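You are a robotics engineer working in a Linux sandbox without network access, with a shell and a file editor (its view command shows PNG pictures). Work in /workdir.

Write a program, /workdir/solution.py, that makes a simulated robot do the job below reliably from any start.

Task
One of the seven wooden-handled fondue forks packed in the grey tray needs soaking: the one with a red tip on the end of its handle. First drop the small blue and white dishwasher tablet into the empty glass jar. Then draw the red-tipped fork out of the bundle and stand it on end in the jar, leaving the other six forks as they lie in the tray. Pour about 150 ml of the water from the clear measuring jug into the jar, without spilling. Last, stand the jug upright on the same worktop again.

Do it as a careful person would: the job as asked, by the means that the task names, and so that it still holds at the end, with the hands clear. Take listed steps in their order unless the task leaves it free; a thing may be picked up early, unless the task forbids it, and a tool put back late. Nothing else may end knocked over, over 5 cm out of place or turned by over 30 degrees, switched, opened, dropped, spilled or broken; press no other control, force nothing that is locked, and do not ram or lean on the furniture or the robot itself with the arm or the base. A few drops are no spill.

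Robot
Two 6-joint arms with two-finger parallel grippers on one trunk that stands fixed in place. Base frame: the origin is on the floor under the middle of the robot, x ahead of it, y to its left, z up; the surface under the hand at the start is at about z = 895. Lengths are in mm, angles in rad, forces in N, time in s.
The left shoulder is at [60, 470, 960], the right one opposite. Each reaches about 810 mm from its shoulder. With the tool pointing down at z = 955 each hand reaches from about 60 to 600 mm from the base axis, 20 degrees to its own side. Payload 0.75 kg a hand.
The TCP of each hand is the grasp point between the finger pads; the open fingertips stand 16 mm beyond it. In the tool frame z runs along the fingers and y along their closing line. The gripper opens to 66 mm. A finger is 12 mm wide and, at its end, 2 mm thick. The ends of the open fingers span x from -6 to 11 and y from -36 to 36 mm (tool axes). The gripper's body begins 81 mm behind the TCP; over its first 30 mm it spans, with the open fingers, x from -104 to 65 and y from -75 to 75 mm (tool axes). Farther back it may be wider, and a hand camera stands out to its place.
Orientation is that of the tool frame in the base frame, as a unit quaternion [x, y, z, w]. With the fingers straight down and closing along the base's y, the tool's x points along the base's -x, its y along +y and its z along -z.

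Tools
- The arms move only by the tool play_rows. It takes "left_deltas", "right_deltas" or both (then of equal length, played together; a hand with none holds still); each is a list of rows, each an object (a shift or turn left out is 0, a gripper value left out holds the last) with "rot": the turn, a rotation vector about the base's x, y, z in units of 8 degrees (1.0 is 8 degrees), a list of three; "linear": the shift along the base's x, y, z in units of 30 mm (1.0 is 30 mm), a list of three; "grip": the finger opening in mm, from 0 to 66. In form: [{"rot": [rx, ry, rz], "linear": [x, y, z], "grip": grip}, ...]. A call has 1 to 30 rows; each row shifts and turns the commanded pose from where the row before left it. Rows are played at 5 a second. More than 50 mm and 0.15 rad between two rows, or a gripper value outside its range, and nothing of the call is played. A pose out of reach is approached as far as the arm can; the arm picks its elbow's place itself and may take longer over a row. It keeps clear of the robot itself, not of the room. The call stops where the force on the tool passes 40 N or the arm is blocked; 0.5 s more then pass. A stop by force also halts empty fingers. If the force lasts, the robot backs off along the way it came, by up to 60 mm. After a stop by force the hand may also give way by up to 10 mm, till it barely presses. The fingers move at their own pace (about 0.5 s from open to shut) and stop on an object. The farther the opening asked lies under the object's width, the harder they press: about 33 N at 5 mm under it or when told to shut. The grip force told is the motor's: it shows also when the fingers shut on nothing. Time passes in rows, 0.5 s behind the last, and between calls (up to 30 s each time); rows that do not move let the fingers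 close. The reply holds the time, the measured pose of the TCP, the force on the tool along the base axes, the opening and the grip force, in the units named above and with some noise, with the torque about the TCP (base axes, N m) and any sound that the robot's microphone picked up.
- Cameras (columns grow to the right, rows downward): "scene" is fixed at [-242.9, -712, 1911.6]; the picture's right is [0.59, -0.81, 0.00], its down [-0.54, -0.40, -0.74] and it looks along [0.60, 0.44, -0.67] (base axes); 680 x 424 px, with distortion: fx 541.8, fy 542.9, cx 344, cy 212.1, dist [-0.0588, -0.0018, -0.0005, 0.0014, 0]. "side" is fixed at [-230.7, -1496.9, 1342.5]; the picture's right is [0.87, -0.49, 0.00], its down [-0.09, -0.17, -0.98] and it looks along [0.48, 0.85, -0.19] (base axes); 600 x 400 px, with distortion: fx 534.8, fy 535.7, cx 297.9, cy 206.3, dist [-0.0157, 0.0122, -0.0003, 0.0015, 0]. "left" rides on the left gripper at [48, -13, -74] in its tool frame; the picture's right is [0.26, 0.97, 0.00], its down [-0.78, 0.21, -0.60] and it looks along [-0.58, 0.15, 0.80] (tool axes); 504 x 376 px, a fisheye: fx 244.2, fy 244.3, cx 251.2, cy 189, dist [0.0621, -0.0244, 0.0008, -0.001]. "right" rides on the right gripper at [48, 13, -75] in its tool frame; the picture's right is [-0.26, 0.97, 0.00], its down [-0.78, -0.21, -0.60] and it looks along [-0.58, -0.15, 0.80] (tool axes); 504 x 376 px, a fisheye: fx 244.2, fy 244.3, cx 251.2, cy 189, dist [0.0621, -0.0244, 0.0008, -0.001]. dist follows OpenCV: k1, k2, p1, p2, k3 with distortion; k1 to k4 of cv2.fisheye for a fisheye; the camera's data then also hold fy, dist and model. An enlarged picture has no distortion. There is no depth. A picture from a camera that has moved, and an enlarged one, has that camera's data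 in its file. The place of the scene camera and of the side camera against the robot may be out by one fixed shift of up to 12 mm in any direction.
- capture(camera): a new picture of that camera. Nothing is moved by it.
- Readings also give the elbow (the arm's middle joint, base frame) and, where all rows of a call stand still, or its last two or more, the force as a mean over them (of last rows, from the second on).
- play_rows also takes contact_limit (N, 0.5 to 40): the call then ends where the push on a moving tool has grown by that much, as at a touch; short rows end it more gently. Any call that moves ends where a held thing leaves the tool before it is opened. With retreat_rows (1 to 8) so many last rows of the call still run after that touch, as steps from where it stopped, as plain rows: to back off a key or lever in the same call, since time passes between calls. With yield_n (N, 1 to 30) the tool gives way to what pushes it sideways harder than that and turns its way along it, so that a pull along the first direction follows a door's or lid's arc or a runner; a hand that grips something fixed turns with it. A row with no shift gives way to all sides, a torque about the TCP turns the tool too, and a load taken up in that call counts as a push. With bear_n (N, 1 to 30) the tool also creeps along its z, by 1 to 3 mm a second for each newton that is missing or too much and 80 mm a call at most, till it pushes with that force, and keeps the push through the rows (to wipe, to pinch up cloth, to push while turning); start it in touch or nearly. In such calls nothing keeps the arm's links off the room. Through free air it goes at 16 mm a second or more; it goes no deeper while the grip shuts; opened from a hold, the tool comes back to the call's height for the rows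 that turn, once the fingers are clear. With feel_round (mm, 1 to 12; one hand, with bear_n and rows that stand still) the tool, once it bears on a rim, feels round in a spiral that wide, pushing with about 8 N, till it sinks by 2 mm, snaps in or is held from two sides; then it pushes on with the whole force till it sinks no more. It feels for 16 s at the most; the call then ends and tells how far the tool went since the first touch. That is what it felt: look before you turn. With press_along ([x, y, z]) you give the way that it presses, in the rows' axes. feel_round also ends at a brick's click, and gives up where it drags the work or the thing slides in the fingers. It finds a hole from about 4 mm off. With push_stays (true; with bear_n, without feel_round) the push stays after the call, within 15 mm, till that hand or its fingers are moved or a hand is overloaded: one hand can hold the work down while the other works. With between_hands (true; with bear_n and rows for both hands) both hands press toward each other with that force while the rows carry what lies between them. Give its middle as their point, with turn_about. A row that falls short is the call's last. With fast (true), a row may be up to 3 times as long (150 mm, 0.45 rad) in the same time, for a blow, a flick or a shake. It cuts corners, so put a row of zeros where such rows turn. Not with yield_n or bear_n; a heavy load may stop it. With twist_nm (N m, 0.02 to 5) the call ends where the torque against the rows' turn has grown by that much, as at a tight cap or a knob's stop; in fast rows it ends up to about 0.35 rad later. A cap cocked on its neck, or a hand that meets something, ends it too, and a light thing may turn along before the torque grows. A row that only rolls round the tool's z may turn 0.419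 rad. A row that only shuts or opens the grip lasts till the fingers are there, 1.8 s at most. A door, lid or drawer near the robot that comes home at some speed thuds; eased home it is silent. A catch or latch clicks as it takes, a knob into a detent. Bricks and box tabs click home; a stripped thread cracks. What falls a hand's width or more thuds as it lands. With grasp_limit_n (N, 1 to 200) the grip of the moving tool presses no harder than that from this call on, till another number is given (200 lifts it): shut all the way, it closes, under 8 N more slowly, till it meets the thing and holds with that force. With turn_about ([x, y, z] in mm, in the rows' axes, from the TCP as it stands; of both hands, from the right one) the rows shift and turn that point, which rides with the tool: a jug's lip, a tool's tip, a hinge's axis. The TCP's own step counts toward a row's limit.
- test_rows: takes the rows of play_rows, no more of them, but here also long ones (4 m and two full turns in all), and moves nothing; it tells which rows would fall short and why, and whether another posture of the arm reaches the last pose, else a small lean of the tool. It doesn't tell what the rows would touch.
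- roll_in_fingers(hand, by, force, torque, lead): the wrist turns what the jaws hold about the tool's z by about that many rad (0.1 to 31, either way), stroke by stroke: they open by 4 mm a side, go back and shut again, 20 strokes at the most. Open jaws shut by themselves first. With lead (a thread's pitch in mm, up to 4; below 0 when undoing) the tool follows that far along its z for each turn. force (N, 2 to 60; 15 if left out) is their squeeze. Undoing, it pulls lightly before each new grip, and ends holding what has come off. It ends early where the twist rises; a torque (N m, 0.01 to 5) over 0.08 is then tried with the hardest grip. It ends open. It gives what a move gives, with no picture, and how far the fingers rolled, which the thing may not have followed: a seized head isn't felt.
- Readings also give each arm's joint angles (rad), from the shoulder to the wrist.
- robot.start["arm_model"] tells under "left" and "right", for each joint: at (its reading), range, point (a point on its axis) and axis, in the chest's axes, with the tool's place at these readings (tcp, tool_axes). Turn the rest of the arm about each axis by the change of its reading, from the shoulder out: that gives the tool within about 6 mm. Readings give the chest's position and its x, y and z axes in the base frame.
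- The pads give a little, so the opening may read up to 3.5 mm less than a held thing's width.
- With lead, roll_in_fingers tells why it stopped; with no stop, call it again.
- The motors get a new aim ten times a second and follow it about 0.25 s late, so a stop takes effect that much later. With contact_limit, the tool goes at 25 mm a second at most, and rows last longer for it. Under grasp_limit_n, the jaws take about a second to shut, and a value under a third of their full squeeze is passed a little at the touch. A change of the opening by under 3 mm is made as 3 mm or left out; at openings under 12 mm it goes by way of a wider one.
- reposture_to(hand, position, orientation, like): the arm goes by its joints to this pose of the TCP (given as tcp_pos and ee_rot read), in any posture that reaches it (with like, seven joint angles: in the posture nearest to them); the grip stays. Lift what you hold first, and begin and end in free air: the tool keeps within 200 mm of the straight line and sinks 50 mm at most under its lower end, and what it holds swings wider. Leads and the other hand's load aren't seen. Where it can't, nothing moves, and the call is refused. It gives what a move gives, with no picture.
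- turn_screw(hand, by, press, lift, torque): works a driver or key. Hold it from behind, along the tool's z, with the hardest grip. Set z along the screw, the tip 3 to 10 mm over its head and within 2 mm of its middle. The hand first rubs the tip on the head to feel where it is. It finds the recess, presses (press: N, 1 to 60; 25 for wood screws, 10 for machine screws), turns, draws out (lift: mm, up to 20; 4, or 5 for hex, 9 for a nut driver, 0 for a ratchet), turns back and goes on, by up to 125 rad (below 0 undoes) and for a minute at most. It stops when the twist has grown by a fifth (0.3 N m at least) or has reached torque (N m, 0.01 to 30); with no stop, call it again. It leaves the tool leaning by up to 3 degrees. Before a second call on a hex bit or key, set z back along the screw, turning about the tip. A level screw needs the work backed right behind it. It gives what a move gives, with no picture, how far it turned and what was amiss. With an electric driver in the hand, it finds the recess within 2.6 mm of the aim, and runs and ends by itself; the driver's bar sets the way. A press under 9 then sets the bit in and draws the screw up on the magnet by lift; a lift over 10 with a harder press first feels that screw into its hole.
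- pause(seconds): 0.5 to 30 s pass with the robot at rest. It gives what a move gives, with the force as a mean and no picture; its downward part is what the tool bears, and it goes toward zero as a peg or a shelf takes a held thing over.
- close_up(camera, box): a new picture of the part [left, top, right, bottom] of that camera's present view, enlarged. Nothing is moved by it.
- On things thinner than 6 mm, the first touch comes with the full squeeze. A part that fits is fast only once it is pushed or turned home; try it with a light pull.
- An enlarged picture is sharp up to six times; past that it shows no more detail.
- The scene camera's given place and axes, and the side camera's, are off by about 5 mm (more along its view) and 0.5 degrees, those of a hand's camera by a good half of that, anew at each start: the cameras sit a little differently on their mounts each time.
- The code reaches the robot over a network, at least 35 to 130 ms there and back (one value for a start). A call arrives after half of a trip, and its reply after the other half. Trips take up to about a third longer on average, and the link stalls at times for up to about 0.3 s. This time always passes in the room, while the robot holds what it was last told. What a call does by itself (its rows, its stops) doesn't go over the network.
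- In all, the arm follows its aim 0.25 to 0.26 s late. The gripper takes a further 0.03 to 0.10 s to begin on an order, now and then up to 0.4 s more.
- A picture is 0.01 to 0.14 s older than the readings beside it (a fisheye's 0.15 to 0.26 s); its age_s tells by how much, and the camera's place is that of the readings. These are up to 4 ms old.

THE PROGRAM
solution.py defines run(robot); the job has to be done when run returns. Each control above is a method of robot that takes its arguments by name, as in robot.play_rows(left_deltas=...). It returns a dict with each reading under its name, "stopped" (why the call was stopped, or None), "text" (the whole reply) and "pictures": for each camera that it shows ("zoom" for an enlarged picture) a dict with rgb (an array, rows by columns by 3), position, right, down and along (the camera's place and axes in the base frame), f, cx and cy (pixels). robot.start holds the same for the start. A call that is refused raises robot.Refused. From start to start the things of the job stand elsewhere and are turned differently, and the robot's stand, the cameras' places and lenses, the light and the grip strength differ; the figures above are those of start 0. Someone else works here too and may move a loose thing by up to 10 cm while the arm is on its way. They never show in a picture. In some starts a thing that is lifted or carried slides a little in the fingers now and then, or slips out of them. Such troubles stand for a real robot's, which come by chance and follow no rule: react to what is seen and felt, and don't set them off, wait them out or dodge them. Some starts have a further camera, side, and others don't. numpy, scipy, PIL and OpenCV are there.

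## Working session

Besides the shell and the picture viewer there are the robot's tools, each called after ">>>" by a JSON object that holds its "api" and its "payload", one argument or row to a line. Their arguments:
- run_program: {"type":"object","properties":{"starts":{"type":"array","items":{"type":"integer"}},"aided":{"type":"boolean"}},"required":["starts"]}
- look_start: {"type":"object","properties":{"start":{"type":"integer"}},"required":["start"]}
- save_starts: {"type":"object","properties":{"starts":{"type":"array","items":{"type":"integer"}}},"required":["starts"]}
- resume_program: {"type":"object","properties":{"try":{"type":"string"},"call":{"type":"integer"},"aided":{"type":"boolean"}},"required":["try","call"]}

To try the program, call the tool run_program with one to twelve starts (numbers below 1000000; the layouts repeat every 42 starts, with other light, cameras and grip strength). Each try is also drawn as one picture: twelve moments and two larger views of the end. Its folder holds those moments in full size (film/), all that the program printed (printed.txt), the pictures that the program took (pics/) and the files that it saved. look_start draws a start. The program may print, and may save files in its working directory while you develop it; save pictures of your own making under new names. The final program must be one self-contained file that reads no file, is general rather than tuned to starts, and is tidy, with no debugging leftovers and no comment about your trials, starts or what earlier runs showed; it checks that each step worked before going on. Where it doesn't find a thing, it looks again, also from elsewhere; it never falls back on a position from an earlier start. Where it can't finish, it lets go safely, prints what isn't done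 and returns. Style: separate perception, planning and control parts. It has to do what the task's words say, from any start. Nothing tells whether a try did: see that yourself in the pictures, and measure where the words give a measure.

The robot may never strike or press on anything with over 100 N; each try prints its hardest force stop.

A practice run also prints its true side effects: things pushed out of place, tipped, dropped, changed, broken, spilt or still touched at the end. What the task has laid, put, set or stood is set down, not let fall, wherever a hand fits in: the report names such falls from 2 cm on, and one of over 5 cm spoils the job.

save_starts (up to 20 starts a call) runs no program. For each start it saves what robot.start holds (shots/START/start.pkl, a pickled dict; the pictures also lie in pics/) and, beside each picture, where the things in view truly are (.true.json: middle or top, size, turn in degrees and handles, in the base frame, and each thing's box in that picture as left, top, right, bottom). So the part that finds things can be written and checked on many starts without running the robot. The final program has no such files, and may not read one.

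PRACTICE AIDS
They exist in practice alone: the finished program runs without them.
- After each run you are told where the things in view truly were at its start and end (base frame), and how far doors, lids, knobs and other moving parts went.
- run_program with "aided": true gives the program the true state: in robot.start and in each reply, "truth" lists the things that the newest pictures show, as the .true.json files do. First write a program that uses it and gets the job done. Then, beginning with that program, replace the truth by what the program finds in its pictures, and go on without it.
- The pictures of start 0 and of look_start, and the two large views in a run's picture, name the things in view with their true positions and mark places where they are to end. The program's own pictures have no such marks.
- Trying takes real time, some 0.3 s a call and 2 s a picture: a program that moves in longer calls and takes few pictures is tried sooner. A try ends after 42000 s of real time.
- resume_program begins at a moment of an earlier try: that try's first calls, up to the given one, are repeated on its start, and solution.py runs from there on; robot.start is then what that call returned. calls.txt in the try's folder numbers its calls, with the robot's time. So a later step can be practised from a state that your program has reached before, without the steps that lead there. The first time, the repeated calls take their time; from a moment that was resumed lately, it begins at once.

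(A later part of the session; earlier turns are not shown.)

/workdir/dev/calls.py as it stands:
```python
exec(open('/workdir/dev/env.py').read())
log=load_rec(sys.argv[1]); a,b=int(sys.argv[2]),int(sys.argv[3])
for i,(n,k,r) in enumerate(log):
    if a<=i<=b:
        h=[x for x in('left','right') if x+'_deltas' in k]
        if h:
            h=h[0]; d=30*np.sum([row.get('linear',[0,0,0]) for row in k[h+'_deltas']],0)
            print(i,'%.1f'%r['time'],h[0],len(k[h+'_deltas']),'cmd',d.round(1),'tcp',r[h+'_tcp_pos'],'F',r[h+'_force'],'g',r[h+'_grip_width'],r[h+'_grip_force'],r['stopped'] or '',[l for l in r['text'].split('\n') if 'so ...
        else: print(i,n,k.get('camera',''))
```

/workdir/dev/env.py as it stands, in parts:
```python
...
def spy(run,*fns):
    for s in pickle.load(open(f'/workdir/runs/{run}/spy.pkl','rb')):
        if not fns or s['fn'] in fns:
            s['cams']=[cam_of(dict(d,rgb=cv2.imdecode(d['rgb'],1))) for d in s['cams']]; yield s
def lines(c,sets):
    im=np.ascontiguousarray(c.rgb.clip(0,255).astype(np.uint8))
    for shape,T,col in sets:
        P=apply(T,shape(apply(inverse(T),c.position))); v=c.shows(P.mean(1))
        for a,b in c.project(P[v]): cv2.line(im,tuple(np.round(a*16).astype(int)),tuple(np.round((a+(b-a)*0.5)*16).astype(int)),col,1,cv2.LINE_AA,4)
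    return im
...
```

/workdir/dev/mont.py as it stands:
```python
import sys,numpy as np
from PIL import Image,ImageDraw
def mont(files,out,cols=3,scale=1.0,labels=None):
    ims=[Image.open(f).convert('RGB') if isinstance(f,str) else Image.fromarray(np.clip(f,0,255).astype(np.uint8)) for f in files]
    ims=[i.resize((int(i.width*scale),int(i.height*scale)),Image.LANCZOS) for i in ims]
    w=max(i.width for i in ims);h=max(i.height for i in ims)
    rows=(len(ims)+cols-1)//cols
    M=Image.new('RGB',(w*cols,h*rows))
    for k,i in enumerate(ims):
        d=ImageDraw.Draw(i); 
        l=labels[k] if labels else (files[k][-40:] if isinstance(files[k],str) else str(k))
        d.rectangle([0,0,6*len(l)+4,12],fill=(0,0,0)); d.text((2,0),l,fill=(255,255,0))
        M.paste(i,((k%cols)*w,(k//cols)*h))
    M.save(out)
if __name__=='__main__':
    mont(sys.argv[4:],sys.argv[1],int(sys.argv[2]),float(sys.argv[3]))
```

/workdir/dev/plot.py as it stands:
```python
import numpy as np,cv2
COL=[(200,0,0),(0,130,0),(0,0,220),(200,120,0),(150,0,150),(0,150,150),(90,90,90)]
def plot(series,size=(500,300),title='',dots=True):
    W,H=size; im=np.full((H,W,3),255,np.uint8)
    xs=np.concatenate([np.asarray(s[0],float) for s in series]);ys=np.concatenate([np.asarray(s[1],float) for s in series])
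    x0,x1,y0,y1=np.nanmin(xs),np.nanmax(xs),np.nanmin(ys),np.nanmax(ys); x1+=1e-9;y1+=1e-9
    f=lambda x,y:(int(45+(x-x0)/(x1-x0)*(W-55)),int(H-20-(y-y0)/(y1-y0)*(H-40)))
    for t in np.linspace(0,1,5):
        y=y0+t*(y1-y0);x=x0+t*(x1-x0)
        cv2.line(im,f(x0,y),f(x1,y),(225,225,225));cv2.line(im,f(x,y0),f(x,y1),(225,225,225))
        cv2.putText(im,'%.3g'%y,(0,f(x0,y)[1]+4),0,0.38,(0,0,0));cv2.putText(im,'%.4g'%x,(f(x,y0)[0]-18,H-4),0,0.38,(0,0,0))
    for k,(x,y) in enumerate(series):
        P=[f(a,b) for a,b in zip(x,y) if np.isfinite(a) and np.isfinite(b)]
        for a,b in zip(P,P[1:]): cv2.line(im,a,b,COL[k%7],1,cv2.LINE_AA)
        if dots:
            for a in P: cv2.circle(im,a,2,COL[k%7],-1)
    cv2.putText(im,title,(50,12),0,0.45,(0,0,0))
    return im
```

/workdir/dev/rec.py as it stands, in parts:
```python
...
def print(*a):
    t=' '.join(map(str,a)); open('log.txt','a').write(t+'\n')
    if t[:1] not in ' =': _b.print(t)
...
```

```bash
cd /workdir && export OMP_NUM_THREADS=1 && for s in 1236 1220; do echo "#### $s"; grep -v "tablet shares\|wood \[\|standing votes\|tablet likeness" runs/050_start$s/log.txt | sed -n '/== fill_jar/,$p'; done; cat dev/t_amount.py; cat parts/e_water.py
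```

```text
#### 1236
== fill_jar [185]
   restage right [-86.   8.  79.] [395.  82.] -40
      refind 1.16 [-0.3, 1.5]
      refind 1.17 [-0.5, 1.0]
      opening [8.2, 8.0, 8.0]
      held 1.09 1 [-2  0  0  0  2 -1] tilt 7.2
      held 1.38 1 [-1  0  1  0 -1  0] tilt 1.1
   put down [395.  82.] 1.1
      levels [52.4, 53.1, 53.8, 50.3]
   found [None, [559.0, -56.0], [510.0, 153.0], [394.0, 83.0]] -39 in jar True True water 245
== fill_jar [264]
   pour left [-86.   8.  78.] 285 5.8
      refind 1.41 [-0.6, 2.0]
      refind 1.24 [-0.3, 2.0]
      opening [8.2, 8.2, 8.2]
      held 1.38 1 [-4 -1 -3  0  2 -1] tilt 7.6
      refind 1.05 [0.6, 0.2]
      held 1.34 1 [ 0  1 -4 -1  0  1] tilt 0.6
      held 1.18 1 [ 1  1  5  1 -1 -1] tilt 28.6
      held 1.19 1 [-1  0  0  0  0 -1] tilt 48.6
      refind 1.03 [-0.1, -0.1]
         others [(0.87, [22.1, 2.7]), (0.83, [-26.5, 114.8])]
      held 1.08 1 [-1 -1  0  0 -1  2] tilt 55.8
   water 245 ready 56.7 [325]
   read tilt 78.3 of 77.9 lip [-2.3  8.2 15.2]
      bands [[0.035, 34.25], [0.0, 35.0]]
   in the jar 159
      held 1.36 1 [ 2 -1 -1 -1  1  0] tilt 1.0
      held 1.46 1 [-1  0  0  1  0 -1] tilt 2.0
   put down [395.  82.] 0.4
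      levels [20.0, 22.2, 18.3]
   found [None, [559.0, -56.0], [510.0, 153.0], [396.0, 81.0]] -44 in jar False True water 78
Done: the tablet and the fork are in the jar, with about 167 ml of water.
#### 1220
== fill_jar [190]
   restage right [ -6.  46. 128.] [ 518. -199.] 140
      refind 1.3 [-0.4, 0.9]
      refind 1.26 [-0.4, 0.9]
While pouring the water: the right arm was stopped in row 6 (right hand): the held thing left the tool; the commanded pose is now the measured one.
   at [211]
      levels [46.4, 46.4, 47.4, 47.3, 46.8, 47.7, 47.9]
   found [None, None, [298.0, 21.0], [577.0, -273.0]] 151 in jar True True water 223
== fill_jar [246]
   restage right [ 31. -34. 128.] [ 487. -243.] 140
      refind 1.23 [-0.1, -0.0]
      refind 1.19 [-0.4, 0.5]
      opening [5.4, 5.4, 5.4]
      held 0.84 163 [-6  4  1  2  2  2] tilt 1.6
      held 1.1 1 [1 0 4 0 0 0] tilt 0.8
   put down [ 487. -243.] -0.7
      levels [48.4, 48.3, 48.7, 48.3, 49.1, 47.3]
   found [None, None, [298.0, 21.0], [487.0, -241.0]] 140 in jar True True water 223
== fill_jar [316]
   pour right [-87.  -8.  78.] 105 5.7
      refind 1.38 [-0.4, 0.6]
      refind 1.19 [-1.0, 0.7]
      opening [8.2, 8.2, 8.2]
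      held 1.26 1 [-2 -1  1  0  0  0] tilt 5.9
      refind 1.34 [0.3, 0.2]
      held 1.47 1 [-3  3 -5  0  1  1] tilt 1.0
      held 1.33 1 [ 2 -1  1  0  0  0] tilt 30.5
      held 1.48 1 [ 0  0  0  1  0 -1] tilt 50.1
      refind 1.31 [0.0, 0.0]
      held 1.38 1 [0 0 1 0 0 0] tilt 58.0
   water 223 ready 58.2 [373]
   read tilt 79.8 of 79.9 lip [ 1.9 -7.7 19.4]
      bands [[0.037, 31.75], [0.007, 36.25]]
   in the jar 146
      held 1.54 1 [ 0  0  0 -1 -1  1] tilt 1.6
      held 1.09 1 [0 0 3 0 0 1] tilt 0.3
   put down [ 578. -229.] 0.3
      levels [20.5, 20.4, 19.2, 20.2, 18.0, 19.6]
   found [None, None, [298.0, 21.0], [579.0, -231.0]] 66 in jar True True water 78
Done: the tablet and the fork are in the jar, with about 145 ml of water.
exec(open('/workdir/dev/env.py').read())
import re,io,contextlib
for d in sorted(sum([glob.glob('runs/%s*'%p) for p in sys.argv[1:]],[])):
    try: txt=open(d+'/log.txt').read()
    except: continue
    if 'Done' not in txt: continue
    run=d[5:]; x=list(spy(run,'find_vessels'))[-1]; jar=x['res'][0]; out=[]
    for c in x['cams']:
        if c.fisheye and 0: continue
        with contextlib.redirect_stdout(io.StringIO()) as f: v=jar_volume(jar,[c])
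        if v is not None: out.append(('f' if c.fisheye else 'z')+'%d'%v)
    print(run,'full',re.findall(r'water (\d+) ready',txt),'dip',re.findall(r'in the jar (\d+)\n',txt),re.findall(r'bands (.*)',txt),'jug',re.findall(r'about (\d+)',txt),'end',' '.join(out),flush=True)


# ======================================================================================
# Perception: the water. Levels are heights over a vessel's foot, volumes are in ml.
# ======================================================================================

JUG_SLICES = np.arange(4.25, JUG_HEIGHT, 0.5)  # the heights of thin layers of the jug's inside


def jug_bore(height):
    return 39 + 5 * np.asarray(height) / JUG_HEIGHT


def jug_volume(level):
    return np.interp(level, JUG_SLICES + 0.25, np.cumsum(np.pi * jug_bore(JUG_SLICES) ** 2 * 0.5e-3))


def brim_tilt(volume):
    """The tilt at which so much water in the jug just reaches its lip."""
    tilts, r = np.arange(88, 4, -1) * DEG, jug_bore(JUG_SLICES)
    chord = np.clip((jug_bore(JUG_HEIGHT) - (JUG_HEIGHT - JUG_SLICES) / np.tan(tilts)[:, None]) / r, -1, 1)
    kept = (r ** 2 * (np.arccos(chord) - chord * np.sqrt(1 - chord ** 2))).sum(1) * 0.5e-3
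    return np.interp(volume, kept, tilts)


def wall_picture(camera, vessel, bore, heights, half):
    """The near inside wall of a vessel, unrolled: brightness by height and bearing."""
    eye = apply(inverse(vessel), camera.position)
    angles = np.arctan2(eye[1], eye[0]) + np.linspace(-half, half, 101)
    pixels = camera.project(apply(vessel, ring(bore(heights)[:, None], heights[:, None], angles)))
    return np.log(sample(camera.rgb, pixels).mean(-1) + 10)


def jug_levels(jug, cameras):
    """The level in the standing jug, where its wall turns darker upward, from each picture that shows it."""
    heights, levels = np.arange(10, 125, 0.5), []
    for camera in cameras:
        if not camera.sees(camera.project(apply(jug, jug_body_outline(apply(inverse(jug), camera.position))))).all():
            continue
        T, evidence = fit_thing(jug_body_outline, jug, [camera], (1, 1, 0), 0, (3, 2))
        wall = wall_picture(camera, T, jug_bore, heights, 50 * DEG)
        step = np.median(-ndimage.gaussian_filter1d(wall, 2, axis=0, order=1), 1)
        if evidence > SURE and step.max() > 0.008:
            def surface(numbers, _):
                return apply(T, strokes(ring(jug_bore(numbers[0]), numbers[0], np.linspace(0, 2 * np.pi, 37))))
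            levels.append(fit_outline(surface, [camera], [heights[np.argmax(step)]], [2], (2, 1.5), 2.0)[0][0])
    print("      levels", np.round(levels, 1).tolist())  #DBG
    return levels


def jar_volume(jar, cameras):
    """The water in the jar, which shows as a pale band on the near wall from the floor up; None if no picture tells."""
    heights, bands = np.arange(-8, 60, 0.25), []
    for camera in cameras:
        if camera.shows(apply(jar, facing_arc(apply(inverse(jar), camera.position), JAR_BORE, 20, 45 * DEG).mean(1))).all():
            wall = wall_picture(camera, jar, lambda h: np.full_like(h, JAR_BORE), heights, 45 * DEG)
            step = np.median(ndimage.gaussian_filter1d(wall, 3, axis=0, order=1), 1)
            rise = step * (heights < 11)
            edges = np.flatnonzero((rise == ndimage.maximum_filter1d(rise, 13)) & (rise >= 0.4 * rise.max()))
            floor, level = edges[-1], np.argmin(step * (heights > 15))  # the lower edge, if there are two, is the jar's foot
            bands.append((min(step[floor], -step[level]), heights[level] - heights[floor]))
    print("      bands", np.round(bands, 3).tolist())  #DBG
    contrast, depth = max(bands, default=(0, 0))
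    return (np.pi * JAR_BORE ** 2 * depth - TABLET_SIZE.prod()) / 1000 if contrast > 0.008 else None
```

View /workdir/runs/050_start1236/film.png

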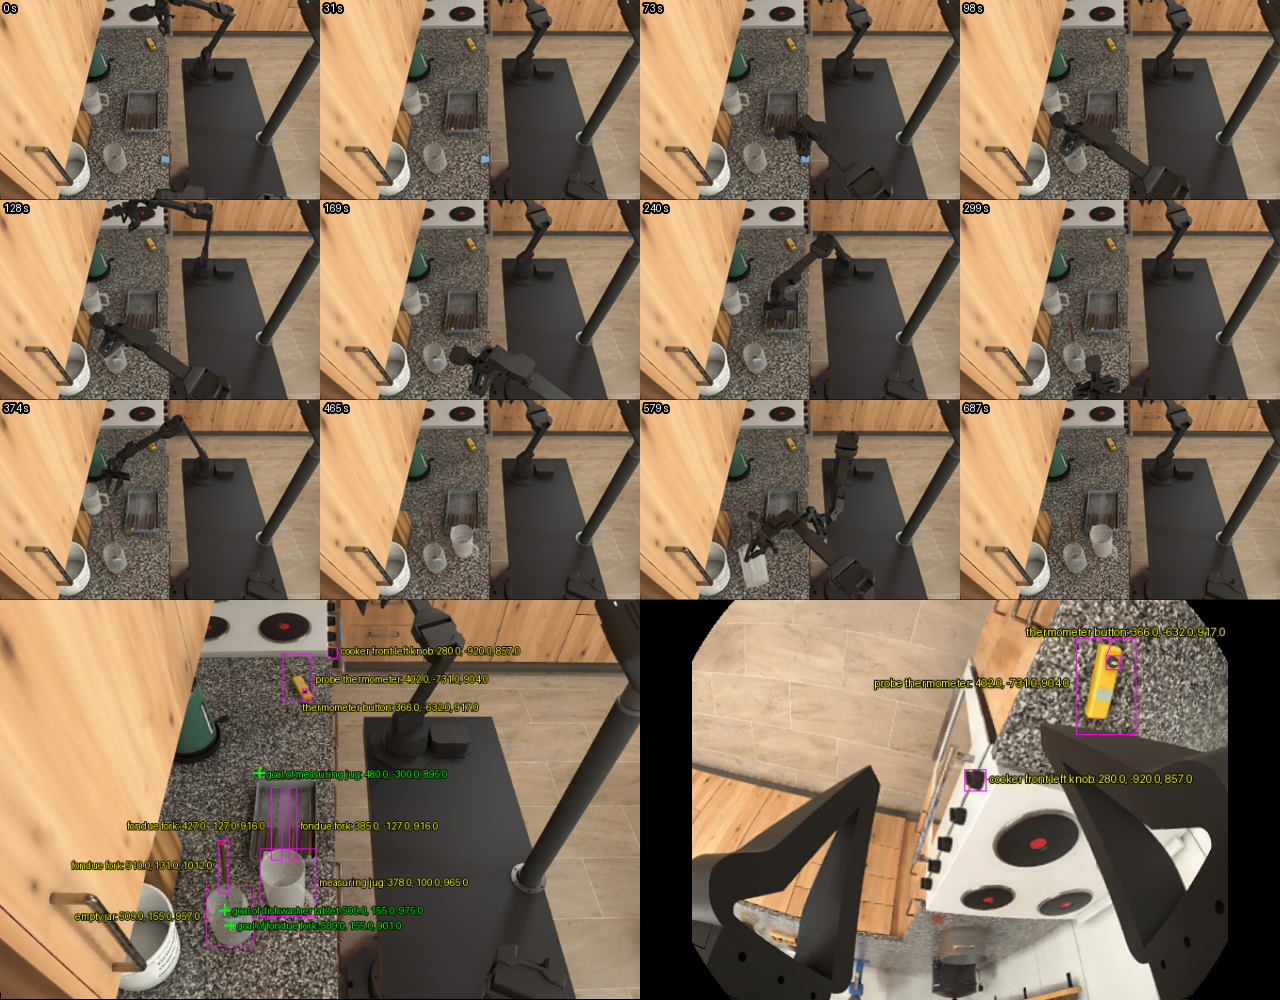

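```bash
cd /workdir && export OMP_NUM_THREADS=1 && python3 dev/calls.py 050_start1220 200 213; grep "found" runs/050_start1220/log.txt; cat parts/m_arm.py
```

```text
200 377.5 r 2 cmd [-1.6  0.7 19.1] tcp [567.3, -275.5, 1047.9] F [6.4, 2.0, -3.7] g 29.9 0.0  
201 pause 
202 capture right
203 close_up right
204 close_up scene
205 380.7 r 6 cmd [ 10.5   0.4 -25. ] tcp [573.8, -274.0, 1040.3] F [-12.2, -4.5, -1.0] g 29.9 0.1  
206 382.4 r 6 cmd [ 8.2 -0.3 -9. ] tcp [582.7, -274.4, 1031.1] F [-15.6, -6.3, -3.5] g 29.9 0.0  
207 383.4 r 2 cmd [ 3.5  0.8 -5. ] tcp [586.4, -273.5, 1026.7] F [-13.3, -5.3, -2.2] g 29.9 0.0  
208 384.6 r 2 cmd [0 0 0] tcp [586.8, -273.1, 1027.0] F [-14.5, -4.9, -0.9] g 5.4 26.1  
209 386.8 r 8 cmd [-7.6  0.5 46.7] tcp [584.0, -273.9, 1043.5] F [3.1, 1.0, -12.5] g 4.8 26.0  
210 388.9 r 10 cmd [ 4.4  2.2 42.4] tcp [584.5, -273.4, 1099.6] F [2.2, 1.4, 1.7] g 0.0 19.8 stopped in row 6 (right hand): the held thing left the tool; the commanded pose is now the measured one 
211 pause 
212 391.0 r 2 cmd [0 0 0] tcp [584.5, -273.3, 1099.6] F [1.3, 1.2, 0.9] g 0.0 20.5  
213 pause 
   found [[263.0, -88.0], [320.0, -159.0], [298.0, 21.0], [578.0, -229.0]] -174 in jar False False water 224
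   found [None, [319.0, -159.0], [298.0, 21.0], [578.0, -229.0]] -174 in jar True False water 224
   found [None, None, [298.0, 21.0], [578.0, -229.0]] -174 in jar True True water 224
   found [None, None, [298.0, 21.0], [577.0, -273.0]] 151 in jar True True water 223
   found [None, None, [298.0, 21.0], [487.0, -241.0]] 140 in jar True True water 223
   found [None, None, [298.0, 21.0], [579.0, -231.0]] 66 in jar True True water 78


# ======================================================================================
# Control: one arm
# ======================================================================================


class Trouble(Exception):
    """A step that did not work."""


class Stopped(Trouble):
    """A move that the robot broke off for the force that it reckoned."""


class Moved(Trouble):
    """A thing that is no longer where it was seen."""

    def __init__(self, thing):
        super().__init__(f"the {thing} has been moved")


class Arm:
    """Moves one arm along true joint angles, making up for its offsets and its joints' friction."""

    TURN_AS_MM = 150.0
    JOINT_SPEED = 0.85
    EMPTY = 1.3  # fingers that have shut farther than this hold nothing

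    def __init__(self, robot, side):
        self.robot, self.side = robot, side
        start = robot.start
        self.nominal = Kinematics(start["arm_model"][side], np.array(start["chest position"], float))
        self.kinematics = copy.copy(self.nominal)
        self.load = None
        self.holding = False  # whether the loss of the load breaks a move off
        self.note(start)
        self.command = self.read.copy()
        self.mount = inverse(self.read) @ Camera(start["pictures"][side]).T
        self.offsets = np.zeros(6)  # true joint angles less their readings
        self.way = np.zeros(6)  # the direction in which each joint last moved

    def note(self, reply):
        side = self.side
        self.read = pose(Rotation.from_quat(reply[side + "_ee_rot"]).as_matrix(), reply[side + "_tcp_pos"])
        q = self.kinematics.from_reading(reply[side + "_joint angles"])
        self.q_read = q + self.joint_step(q, difference(self.read, self.nominal.forward(q)))
        self.opening = reply[side + "_grip_width"]
        self.force = np.array(reply.get(side + "_mean force", reply[side + "_force"]), float)  #DBG
        if reply.get("stopped"):
            self.command, self.way = self.read.copy(), np.zeros(6)
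            raise (Stopped if "force" in reply["stopped"] else Trouble)(f"the {side} arm was {reply['stopped']}")
        if self.holding and self.opening < self.EMPTY:
            raise Trouble(f"the {side} hand has lost what it held")

    def adopt(self, calibration):
        self.offsets, shift, self.mount = calibration.parts()
        self.kinematics.shoulder = self.nominal.shoulder + shift

    @property
    def q(self):
        return self.q_read + self.offsets

    @property
    def pose(self):
        return self.kinematics.forward(self.q)

    @property
    def held(self):
        """The shape of the load in the tool's frame."""
        return placed(inverse(self.load.grasp), self.load.body) if self.load else NO_BALLS

    @property
    def burdened(self):
        return bool(self.load) and self.load.body is JUG_BALLS

    def joint_step(self, q, six):
        elbow, wrist, T, axes = self.kinematics.chain(q)
        pivots = np.array([self.kinematics.shoulder] * 2 + [elbow] + [wrist] * 3)
        J = np.r_[np.cross(axes, T[:3, 3] - pivots).T, self.TURN_AS_MM * axes.T]
        return np.linalg.solve(J.T @ J + 15.0 ** 2 * np.eye(6), J.T @ np.r_[six[:3], self.TURN_AS_MM * six[3:]])

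    def slop(self, q):
        """How far each joint's command turns back before the joint follows; that grows with what the joint bears."""
        reach = np.linalg.norm((self.kinematics.chain(q)[1] - self.kinematics.shoulder)[:2])
        bare = np.array([0.25, np.clip(reach / 200, 1.1, 2.3), 0.8, 0.2, 0.4, 0.25])
        return (bare + self.burdened * np.array([0.05, 0.5, 0.15, 0.15, 0.05, 0.1])) * DEG

    @property
    def lead(self):
        """How far each joint's command is ahead of its reading."""
        return self.joint_step(self.q_read, difference(self.command, self.read))

    def _row(self, q_command):
        step = difference(self.nominal.forward(q_command), self.command)
        step /= max(np.linalg.norm(step[:3]) / 49, np.linalg.norm(step[3:]) / 0.148, 1)
        self.command = nudged(self.command, step)
        return {"linear": (step[:3] / 30).tolist(), "rot": (step[3:] / (8 * DEG)).tolist()}

    def _play(self, rows, **options):
        self.note(self.robot.play_rows(**{self.side + "_deltas": rows}, **options))

    def _timed(self, path, speed, turn_speed):
        """The path as runs of at most 28 rows, each of which starts and ends gently."""
        path = np.concatenate([np.linspace(a, b, int(np.abs(b - a).max() / 0.02) + 2)[:-1]
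                               for a, b in zip(path, path[1:])] + [path[-1:]])
        T = self.kinematics.forward(path)
        shift = np.linalg.norm(np.diff(T[:, :3, 3], axis=0), axis=1)
        turn = np.linalg.norm(np.diff(T[:, :3, :3], axis=0), axis=(1, 2)) / np.sqrt(2)
        seconds = np.max([shift / speed, turn / turn_speed, np.abs(np.diff(path, axis=0)).max(1) / self.JOINT_SPEED], 0)
        clock = np.r_[0, np.cumsum(5 * seconds + 1e-9)]
        count = int(np.ceil(clock[-1] / 24))
        runs = []
        for begin, end in zip(np.linspace(0, clock[-1], count + 1), np.linspace(0, clock[-1], count + 1)[1:]):
            rows = int(np.ceil(end - begin)) + (3 if end - begin > 1 else 0)
            pace = np.minimum(np.minimum(np.arange(rows) + 1, rows - np.arange(rows)), 4)
            ticks = begin + (end - begin) * np.cumsum(pace) / pace.sum()
            runs.append(np.column_stack([np.interp(ticks, clock, joint) for joint in path.T]))
        return runs

    def follow(self, path, speed=180.0, turn_speed=0.55, grip=None, rest=1, play=1.0):
        """Go through true joint angles from where the arm stands; play is the share of the slop that is made up for."""
        for run in self._timed(np.vstack([self.q, path]), speed, turn_speed):
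            lead = needed = self.lead
            turning_point, rows = self.q, []
            for index, q in enumerate(run):
                change = q - turning_point
                moved = np.abs(change) > 0.06 * DEG
                way = np.where(moved, np.sign(change), self.way)
                needed = needed + (way - self.way) * self.slop(q) * play / 2
                gently = len(run) > 14 and index < len(run) - 1
                lead = lead + np.clip(needed - lead, -0.8 * DEG, 0.8 * DEG) if gently else needed
                self.way, turning_point = way, np.where(moved, q, turning_point)
                rows.append(self._row(q - self.offsets + lead))
            if grip is not None:
                rows[0]["grip"], grip = float(grip), None
            self._play(rows + [{}] * rest)

    def joints_along(self, poses):
        """Joint angles for poses that follow one another, in the posture that the arm has."""
        path = self.kinematics.track(np.array(poses), self.q)
        if self.kinematics.slack(path).min() < 0:
            raise Trouble(f"the {self.side} arm cannot reach that far")
        return path

    def straight(self, T, speed=60.0, play=1.0):
        step = difference(T, self.pose)
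        count = int(max(np.linalg.norm(step[:3]) / 10, np.linalg.norm(step[3:]) / 0.05)) + 1
        self.follow(self.joints_along([between(self.pose, T, t) for t in np.linspace(0, 1, count + 1)[1:]]), speed, 0.4, play=play)

    def settle(self, T, within=1.5, tries=6):
        """Creep up on a pose; within is in mm, for all directions or along each axis of the tool."""
        for _ in range(tries):
            error = difference(T, self.pose)
            if np.linalg.norm(error[:3] @ T[:3, :3] / within) < 1 and np.linalg.norm(error[3:]) < np.max(within) * 0.6 * DEG:
                return True
            self.straight(T, play=0.7)
        return False

    def creep(self, T, way, step=6.0, aside=1.5):
        """Go to a pose along a direction in short steps, keeping to the line; tells how far short it was held up."""
        lost = 0.0
        for _ in range(int(apart(T, self.pose) / step) + 10):
            error = T[:3, 3] - self.pose[:3, 3]
            left = error @ way
            off = np.linalg.norm(error - left * way)
            if lost == 0:
                idle = self.lead - self.way * self.slop(self.q) / 2
            if (left < 1 and off < aside) or lost > 11:
                break
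            advance = min(left, step if off < aside else step / 3)
            self.straight(shifted(T, (advance - left) * way), speed=40, play=0.8)
            gained = left - (T[:3, 3] - self.pose[:3, 3]) @ way
            lost = lost + advance - gained if gained < 0.5 * advance else 0.0
        if lost > 4:  # take the push back
            self.way = np.zeros(6)
            self._play([self._row(self.q_read + idle), {}])
        return (T[:3, 3] - self.pose[:3, 3]) @ way

    def grip(self, opening):
        self._play([{"grip": float(opening)}, {}])
        return self.opening

    def wait(self, seconds):
        self.note(self.robot.pause(seconds=seconds))
```

```bash
cd /workdir && export OMP_NUM_THREADS=1 && python3 dev/t_amount.py 050; for s in 1135 1225 1241 1257; do echo "#### $s"; grep "==\|restage\|pour \|While\|held \[\|down \[\|put down\|read tilt\|Going" runs/050_start$s/log.txt; done
```

```text
050_start1135 full ['204'] dip ['154'] ['[[0.03, 33.25], [0.001, 24.0]]'] jug ['146'] end z167 z169 z167 z171 f146 f167 f156 f167 f177 f175
050_start1220 full ['223'] dip ['146'] ['[[0.037, 31.75], [0.007, 36.25]]'] jug ['145'] end f141 f145 f165
050_start1225 full ['227'] dip ['141'] ['[[0.034, 30.75]]'] jug ['149'] end z167 z171 f154 f172
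050_start1236 full ['245'] dip ['159'] ['[[0.035, 34.25], [0.0, 35.0]]'] jug ['167'] end f155
050_start1241 full ['212'] dip ['155'] ['[[0.044, 33.5], [0.036, 33.5]]'] jug ['147'] end z154 f165 f177
050_start1257 full ['224'] dip ['149'] ['[[0.029, 32.25], [0.01, 36.0]]'] jug ['146'] end z169 z170 f143 f154 f174
#### 1135
== drop_tablet [27]
While dropping the tablet into the jar: the tablet has been moved.
== drop_tablet [80]
== stand_fork [159]
   held [[1.0, -1.5, -0.0], [1.0, 1.4, -0.0]]
   held [[0.2, 1.1, 1.0], [0.8, -5.2, 0.9]]
   down [ 1.  -0.3  1. ] prongs [-21.6  13.   11. ]
== fill_jar [254]
   restage right [-25. -39. 128.] [ 567. -327.] -120
   put down [ 567. -327.] 2.7
== fill_jar [333]
   pour right [-87.   8.  78.] 330 5.7
   read tilt 81.2 of 81.7 lip [-6.6  5.8 19.3]
   put down [ 627. -237.] -0.8
#### 1225
== drop_tablet [27]
== stand_fork [102]
   held [[1.4, -2.8, 2.1], [1.5, 6.3, 1.9]]
   held [[-0.2, 1.6, -1.0], [0.3, -5.7, -1.1]]
   down [ 0.  -0.9  2.7] prongs [-10.5  20.2  11.5]
== fill_jar [198]
   restage right [ 14.  44. 128.] [384.  -8.] -80
   put down [384.  -8.] -0.1
== fill_jar [273]
   pour left [-87.   8.  79.] 285 6.0
   read tilt 79.0 of 79.5 lip [-2.5  7.3 19. ]
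   put down [384.  -8.] -0.4
#### 1241
== drop_tablet [25]
== stand_fork [100]
   held [[1.5, 12.0, 3.6], [1.6, -84.1, -16.0]]
   held [[-0.4, -0.4, 3.3], [-3.2, -38.8, 0.3]]
   down [ 0.2 -0.2  0.5] prongs [-24.   -0.1   9.6]
== stand_fork [193]
   held [[-0.3, -3.3, 0.1], [2.1, 17.3, -0.7]]
   held [[0.2, -1.2, -1.0], [-1.1, -0.1, -1.0]]
   down [0.8 0.9 1.5] prongs [-21.8   0.3   9.9]
== fill_jar [301]
   restage right [-84.   7.  76.] [ 567. -239.] 0
   put down [ 567. -239.] 0.6
== fill_jar [376]
   pour right [-87.   8.  76.] 345 6.0
   read tilt 80.8 of 80.9 lip [-9.5  2.2 19.4]
   put down [ 567. -244.] 2.6
#### 1257
== drop_tablet [25]
== stand_fork [101]
   held [[-0.3, -4.6, 2.0], [-1.5, -0.9, 2.0]]
   held [[1.0, 0.0, 0.0], [-0.9, 0.1, -0.0]]
   down [-0.6 -0.5  0.8] prongs [-25.5  -0.1  10.2]
== fill_jar [201]
   pour right [-87.   8.  76.] 330 6.0
   read tilt 79.5 of 79.8 lip [-7.3  4.8 14.6]
   put down [ 609. -187.] 4.9
```

```bash
cd /workdir && export OMP_NUM_THREADS=1 && grep -v "tablet shares\|levels" runs/050_start1241/log.txt | sed -n '/== stand_fork/,/== fill_jar/p' | head -50; python3 dev/calls.py 050_start1241 116 156; cat > /tmp/v5.py <<'E'
import sys; sys.path.insert(0,'/workdir/dev')
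from env import *
ims=[]
run=sys.argv[1]
for s in list(spy(run,'held_fork'))[:2]:
    exp=s['args'][0]; res=s['res']; print(s['i'],len(s['cams']))
    for c in s['cams'][:4]:
        ims.append(lines(c,[(held_fork_outline,exp,(0,255,0)),(held_fork_outline,res,(255,0,0))]))
import PIL.Image as I
W=480
ims=[cv2.resize(i,(W,int(W*i.shape[0]/i.shape[1]))) for i in ims]
H=max(i.shape[0] for i in ims)
sheet=np.zeros((H*2,W*4,3),np.uint8)
for k,i in enumerate(ims[:8]): sheet[k//4*H:k//4*H+i.shape[0],k%4*W:k%4*W+W]=i
I.fromarray(sheet).save('/tmp/v1.png')
E
python3 /tmp/v5.py 050_start1241
```

```text
== stand_fork [100]
      wood [48.]
      wood [46.]
      wood [38.]
   fork shut right 75 [0.1 0.9 0.9] 1.6
      opening [8.7, 8.7, 8.7]
   held [[1.5, 12.0, 3.6], [1.6, -84.1, -16.0]]
      refind 1.15 [0.4, -1.4]
   held [[-0.4, -0.4, 3.3], [-3.2, -38.8, 0.3]]
   down [ 0.2 -0.2  0.5] prongs [-24.   -0.1   9.6]
      wood [137. 160. 159.]
      standing votes 0.0 rival 4.99 13
   found [None, [379.0, 115.0], [293.0, 43.0], [627.0, -269.0]] -14 in jar True False water 214
== stand_fork [193]
      wood [33.]
      wood [32.]
      wood [26.]
   fork shut left 75 [1.  3.4 1.1] 0.5
      opening [8.7, 8.7, 8.7]
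   held [[-0.3, -3.3, 0.1], [2.1, 17.3, -0.7]]
      refind 1.1 [-0.3, 1.3]
   held [[0.2, -1.2, -1.0], [-1.1, -0.1, -1.0]]
   down [0.8 0.9 1.5] prongs [-21.8   0.3   9.9]
      standing votes 4.95 rival 0 13
   found [None, None, [293.0, 44.0], [627.0, -269.0]] -14 in jar True True water 212
== fill_jar [301]
116 231.4 r 2 cmd [ 1.4 -1.  -1.8] tcp [319.1, -149.1, 932.4] F [1.5, 4.0, 14.2] g 15.2 0.0  
117 232.4 r 2 cmd [ 0.1 -0.2 -1.7] tcp [319.5, -148.9, 931.8] F [4.6, 7.9, 18.3] g 14.8 0.1  
118 233.3 r 2 cmd [0.4 2.  2. ] tcp [319.6, -148.7, 931.9] F [-5.9, -8.8, 7.1] g 15.0 0.1  
119 234.3 r 2 cmd [-0.4 -0.6 -1.2] tcp [319.7, -148.6, 931.3] F [-3.3, -5.2, 9.2] g 15.4 0.1  
120 pause 
121 capture right
122 close_up right
123 236.6 r 2 cmd [0 0 0] tcp [319.8, -148.6, 930.8] F [0.8, 1.4, 12.0] g 8.7 33.1  
124 238.8 r 8 cmd [-0.4  0.7 38. ] tcp [318.7, -149.3, 947.0] F [0.2, -1.2, -8.5] g 8.7 33.3  
125 241.3 r 10 cmd [ 0.5 -3.1 69.7] tcp [319.1, -149.4, 1016.3] F [-1.0, 0.3, -8.7] g 8.7 33.2  
126 247.4 r 27 cmd [-29.3 190.8 216.5] tcp [292.0, 41.2, 1249.5] F [3.1, 2.0, 7.9] g 8.7 32.8  
127 251.4 l 17 cmd [ 190.6 -171.4  -55.3] tcp [347.7, 531.2, 1132.4] F [-0.5, 1.2, 7.6] g 65.9 0.1  
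128 255.4 l 17 cmd [ -53.7 -305.9  -34.6] tcp [298.4, 225.5, 1095.5] F [-1.9, 1.5, 2.3] g 65.9 0.1  
129 pause 
130 capture right
131 close_up right
132 pause 
133 capture left
134 close_up left
135 pause 
136 capture left
137 close_up left
138 close_up scene
139 262.7 r 10 cmd [-1.4 -7.1  5.5] tcp [291.2, 35.3, 1251.2] F [-13.6, -19.7, -18.8] g 8.7 33.2  
140 263.6 r 2 cmd [-0.7  1.5 -6.2] tcp [290.6, 36.2, 1247.6] F [3.9, 3.9, 10.4] g 8.7 32.9  
141 266.0 r 9 cmd [ -4.   -6.8 -15. ] tcp [291.3, 37.2, 1213.7] F [14.1, 20.8, 14.8] g 8.7 32.9  
142 268.9 r 12 cmd [ 31.5   5.6 -74.9] tcp [315.0, 35.5, 1157.0] F [3.6, 6.1, 7.0] g 8.7 32.7  
143 pause 
144 capture right
145 close_up right
146 pause 
147 capture left
148 close_up left
149 275.4 r 14 cmd [ 36.6  -6.1 -43.2] tcp [352.0, 29.5, 1110.4] F [-20.2, -19.7, -12.8] g 8.7 33.1  
150 276.4 r 2 cmd [-3.1 -2.8  8.4] tcp [352.9, 30.2, 1099.8] F [21.3, 22.4, 10.3] g 8.7 33.5  
151 277.3 r 2 cmd [-1.  -0.3 -2.9] tcp [352.4, 30.0, 1097.5] F [22.1, 22.7, 8.8] g 8.7 33.1  
152 278.5 r 2 cmd [0 0 0] tcp [352.3, 29.9, 1097.7] F [15.4, 15.6, 4.5] g 15.8 0.1  
153 279.6 r 2 cmd [0 0 0] tcp [352.2, 29.8, 1098.0] F [15.6, 14.6, 5.2] g 43.9 0.2  
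154 282.2 r 10 cmd [ 10.8 -31.5  32.9] tcp [363.8, -0.5, 1128.8] F [-1.3, 0.5, -10.2] g 43.9 0.1  
155 286.6 r 19 cmd [  29.2 -475.4  -30.8] tcp [393.4, -481.4, 1117.2] F [16.4, -4.0, 7.2] g 43.9 0.0  
156 290.9 r 19 cmd [-225.2 -219.    52.4] tcp [164.1, -704.3, 1174.3] F [4.0, -9.0, 11.4] g 43.9 0.0  
135 4
149 4
```

View /tmp/v1.png

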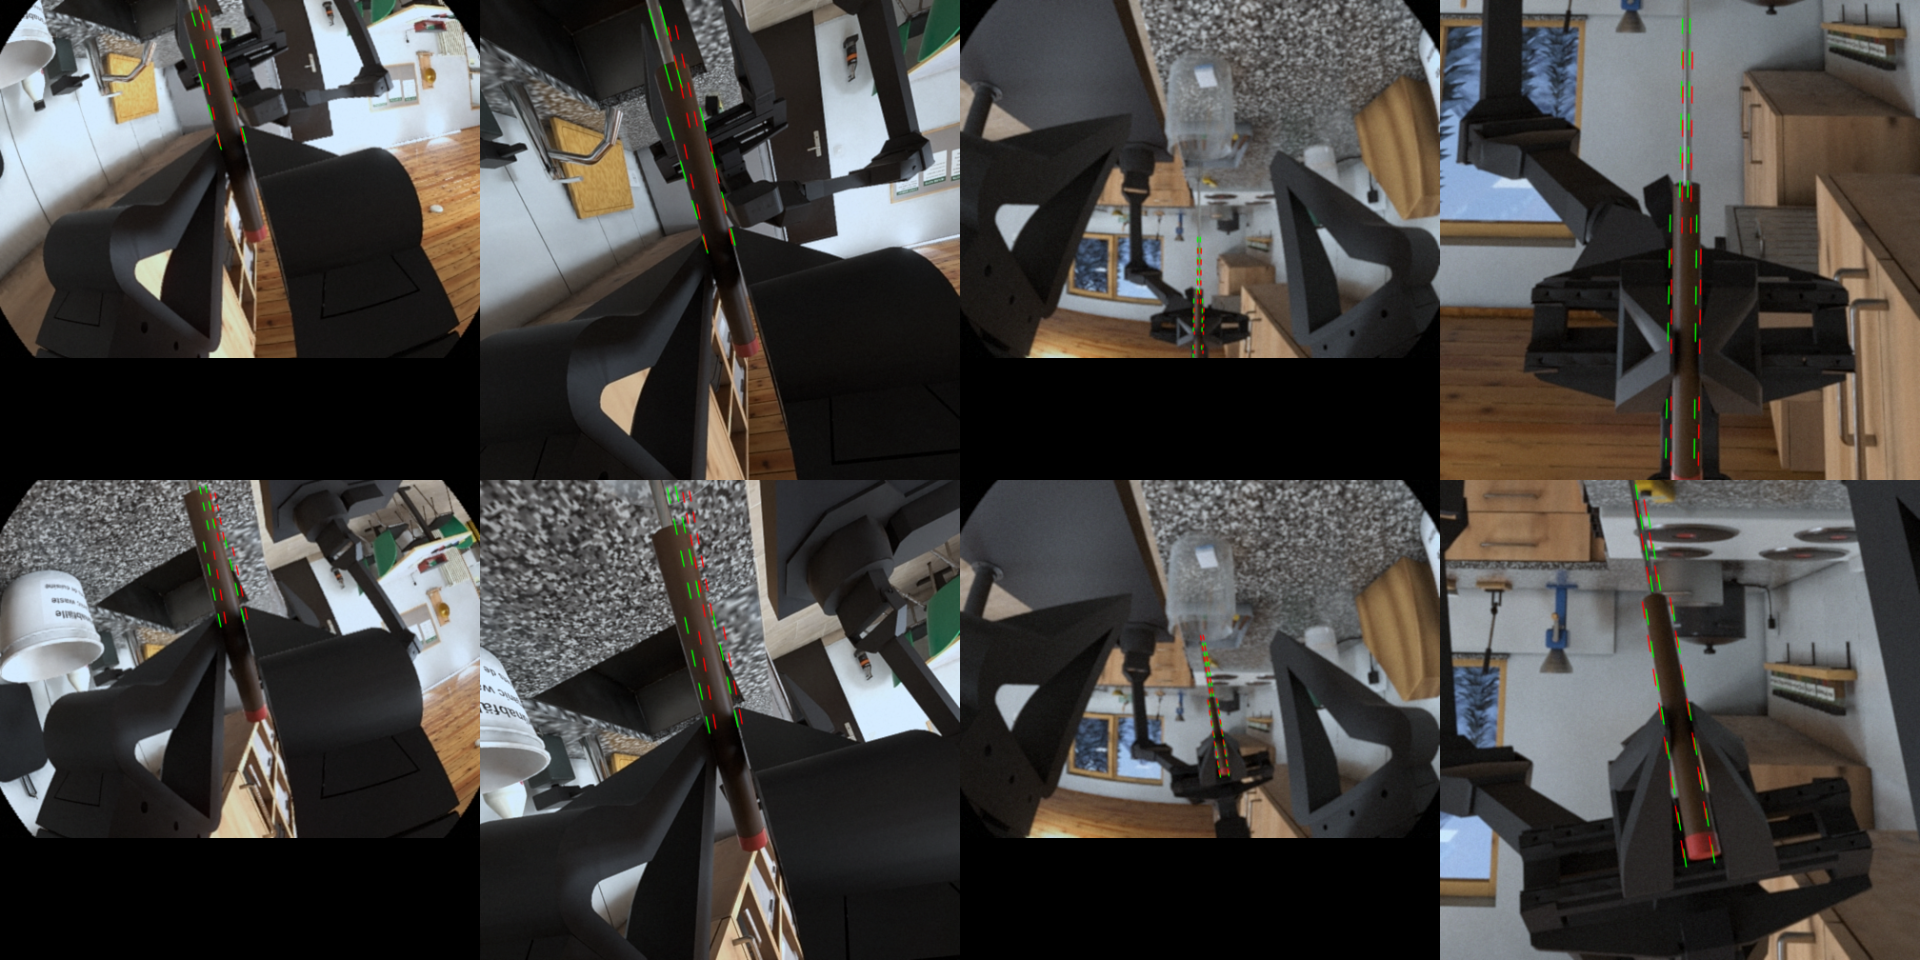

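```bash
cd /workdir && cat parts/h_posts.py dev/t_hf.py; sed -n '/^class Camera/,/^class Kinematics/p' parts/a_geometry.py
```

```text
# ======================================================================================
# Planning: from where the free hand watches the other one at the jar
# ======================================================================================


def eye_poses(centre):
    """Poses of a camera that looks at a place, and a handicap for each."""
    bearing, elevation, distance, roll, nod = [axis.ravel() for axis in np.meshgrid(
        np.arange(0, 360, 15) * DEG, np.array([18, 28, 38, 50]) * DEG, [240, 310, 390, 480, 600],
        np.array([0, 40, -40, 180, 140, -140]) * DEG, np.array([0, 15, 28]) * DEG)]
    about = Kinematics.about
    facing = about(2, bearing) @ about(1, -elevation) @ np.column_stack([Y, -Z, -X])
    T = np.tile(np.eye(4), (len(bearing), 1, 1))
    T[:, :3, :3], T[:, :3, 3] = facing @ about(2, roll) @ about(0, -nod), centre - distance[:, None] * facing[..., 2]
    return T, np.abs(distance - 280) / 300 + np.abs(elevation - 30 * DEG) * 1.5


def past_the_fingers(mount, rays):
    """Which rays from a hand's camera, in the tool's axes, lie in its picture and miss its open fingers."""
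    x, y, z = np.moveaxis(rays, -1, 0)
    right, down, along = np.moveaxis(rays @ mount[:3, :3], -1, 0)
    framed = (np.abs(np.arctan2(down, along)) < 0.68) & (np.abs(np.arctan2(right, along)) < 0.9)
    return framed & ((x > -0.42 * z) | (np.abs(mount[1, 3] - 59 * y / np.minimum(x, -1e-3)) < 29))


def plan_post(scene, worker, poses, sights, across=None):
    """Joint angles at which the other hand sees the jar and further sights, clear of the worker at all its poses.

    With across, a direction, it rather looks at right angles to that. None if there is no such place.
    """
    arm, centre = scene.other(worker), apply(scene.jar, 80 * Z)
    path = np.vstack([worker.q, worker.joints_along(poses)])
    eyes, handicaps = eye_poses(centre)
    tools = eyes @ inverse(arm.mount)
    q = arm.kinematics.solve(tools)
    points = np.concatenate([apply(scene.jar, ring(40, z, np.arange(6) * np.pi / 3)) for z in (5, 40, JAR_HEIGHT)] + [sights])
    in_view = past_the_fingers(arm.mount, unit(points - eyes[:, None, :3, 3]) @ tools[:, :3, :3])
    scores = np.where(ease(arm.kinematics, q) > 0.1, 0.5 * ease(arm.kinematics, q) + 4 * in_view.mean(1) - handicaps, -np.inf)
    if across is not None:
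        scores -= np.abs(unit(eyes[:, :3, 3] - centre) @ heading(across))
    space = scene.space(arm, 66, without=["other arm"])
    space.bodies = np.concatenate([space.bodies, Figure(worker, 44, worker.held).whole(path)])
    clutter = scene.room.covered_near(centre, 200)
    standing_jug = NO_BALLS if worker.burdened else placed(scene.jug, JUG_BALLS)
    screens = np.concatenate([Figure(worker, worker.opening).whole(path[[0, -1]]), clutter, standing_jug])
    choices = []
    for batch in np.array_split(np.argsort(-scores)[:np.isfinite(scores).sum()], 20):
        for k, clear in zip(batch, space.clearance(q[batch])):
            if clear > 35:
                hidden = in_view[k] & ~unhidden(eyes[k, :3, 3], points, screens)
                choices.append((scores[k] - 4 * hidden.mean() + min(clear, 70) / 140, q[k]))
        if len(choices) > 250:
            break
    return (best(choices) or [None])[0]
exec(open('/workdir/dev/env.py').read())
import PIL.Image,time
unpack=lambda cs:[cam_of(dict(d,rgb=cv2.imdecode(d['rgb'],1))) for d in cs]
D=pickle.load(open('out/held_forks.pkl','rb'))
def strip(c,T):
    eye=apply(inverse(T),c.position); a=unit(np.cross(Z,eye)); u,v=np.meshgrid(np.arange(-24,24.1,0.6),np.arange(-8,256,0.8))
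    P=apply(T,u[...,None]*a+v[...,None]*Z); px=c.project(P); im=sample(c.rgb,px)*c.sees(px,1)[...,None]
    im=(255*(im.clip(0,255)/255)**0.75); im[::12,40]=[0,255,0]; im[1::12,40]=[0,255,0]; return im
def sheet(items,path='/tmp/m.png',W=24):
    ims=[]
    for name,cams,Ts in items:
        for T in Ts:
            for c in cams: ims.append(np.ascontiguousarray(strip(c,T).astype(np.uint8)))
        cv2.putText(ims[-len(cams)*len(Ts)],name,(1,325),0,0.4,(255,255,0),1); ims[-1][:,-2:]=255
    ims+=[np.zeros_like(ims[0])]*(-len(ims)%W)
    PIL.Image.fromarray(np.vstack([np.hstack(ims[i:i+W]) for i in range(0,len(ims),W)])).save(path)
if __name__=='__main__':
    seen=set(); items=[]
    for o in D:
        if o['run'][:3] in('036','037','038'): continue
        c=unpack(o['cams']); items.append((o['run'][-4:],[c[1],c[3]],[o['res']]))
    sheet(items)
class Camera:
    """A picture with its lens, the pose of the camera that took it, and the parts of the robot that may hide things."""

    def __init__(self, shot, screens=NO_BALLS):
        self.screens = screens
        self.rgb = np.array(shot["rgb"], np.float32)
        axes = np.column_stack([shot["right"], shot["down"], shot["along"]])
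        self.told = pose(Rotation.from_matrix(axes).as_matrix(), shot["position"])
        self.T = self.told.copy()
        self.focal = np.array([shot["f"], shot.get("fy", shot["f"])], float)
        self.centre = np.array([shot["cx"], shot["cy"]], float)
        self.fisheye = shot.get("model") == "fisheye"
        self.dist = np.array(shot.get("dist", np.zeros(5)), float)
        self.size = np.array(self.rgb.shape[1::-1])

    @property
    def position(self):
        return self.T[:3, 3]

    def _bend(self, theta):
        t, k = theta * theta, self.dist
        return theta * (1 + t * (k[0] + t * (k[1] + t * (k[2] + t * k[3]))))

    def _distort(self, xy):
        x, y = xy[..., 0], xy[..., 1]
        k1, k2, p1, p2, k3 = self.dist
        r = np.minimum(x * x + y * y, 1.5)
        g = 1 + r * (k1 + r * (k2 + r * k3))
        return np.stack([x * g + 2 * p1 * x * y + p2 * (r + 2 * x * x), y * g + p1 * (r + 2 * y * y) + 2 * p2 * x * y], -1)

    def project(self, points, T=None):
        T = self.T if T is None else T
        c = (np.asarray(points, float) - T[:3, 3]) @ T[:3, :3]
        if self.fisheye:
            r = np.maximum(np.hypot(c[..., 0], c[..., 1]), 1e-9)
            xy = c[..., :2] * (self._bend(np.minimum(np.arctan2(r, c[..., 2]), 1.45)) / r)[..., None]
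        else:
            xy = self._distort(c[..., :2] / np.maximum(c[..., 2:], 1e-3))
        return xy * self.focal + self.centre

    def own_rays(self, pixels):
        """Unit rays through pixels, in the camera's axes."""
        seen = (np.asarray(pixels, float) - self.centre) / self.focal
        if self.fisheye:
            r = np.maximum(np.linalg.norm(seen, axis=-1, keepdims=True), 1e-9)
            theta = r.copy()
            for _ in range(6):
                theta += r - self._bend(theta)
            return np.concatenate([seen / r * np.sin(theta), np.cos(theta)], -1)
        xy = seen.copy()
        for _ in range(6):
            xy += seen - self._distort(xy)
        return unit(np.concatenate([xy, np.ones_like(xy[..., :1])], -1))

    def rays(self, pixels):
        return self.own_rays(pixels) @ self.T[:3, :3].T

    def on_level(self, pixels, z):
        d = self.rays(pixels)
        return self.position + d * ((z - self.position[2]) / np.minimum(d[..., 2], -1e-3))[..., None]

    def sees(self, pixels, margin=2):
        inside = np.all((pixels >= margin) & (pixels <= self.size - 1 - margin), -1)
        if self.fisheye:
            inside &= np.linalg.norm((pixels - self.centre) / self.focal, axis=-1) < 1.06
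        return inside

    def shows(self, points):
        """Which points lie in the picture and are not behind the robot."""
        return self.sees(self.project(points), 4) & unhidden(self.position, points, self.screens)
```

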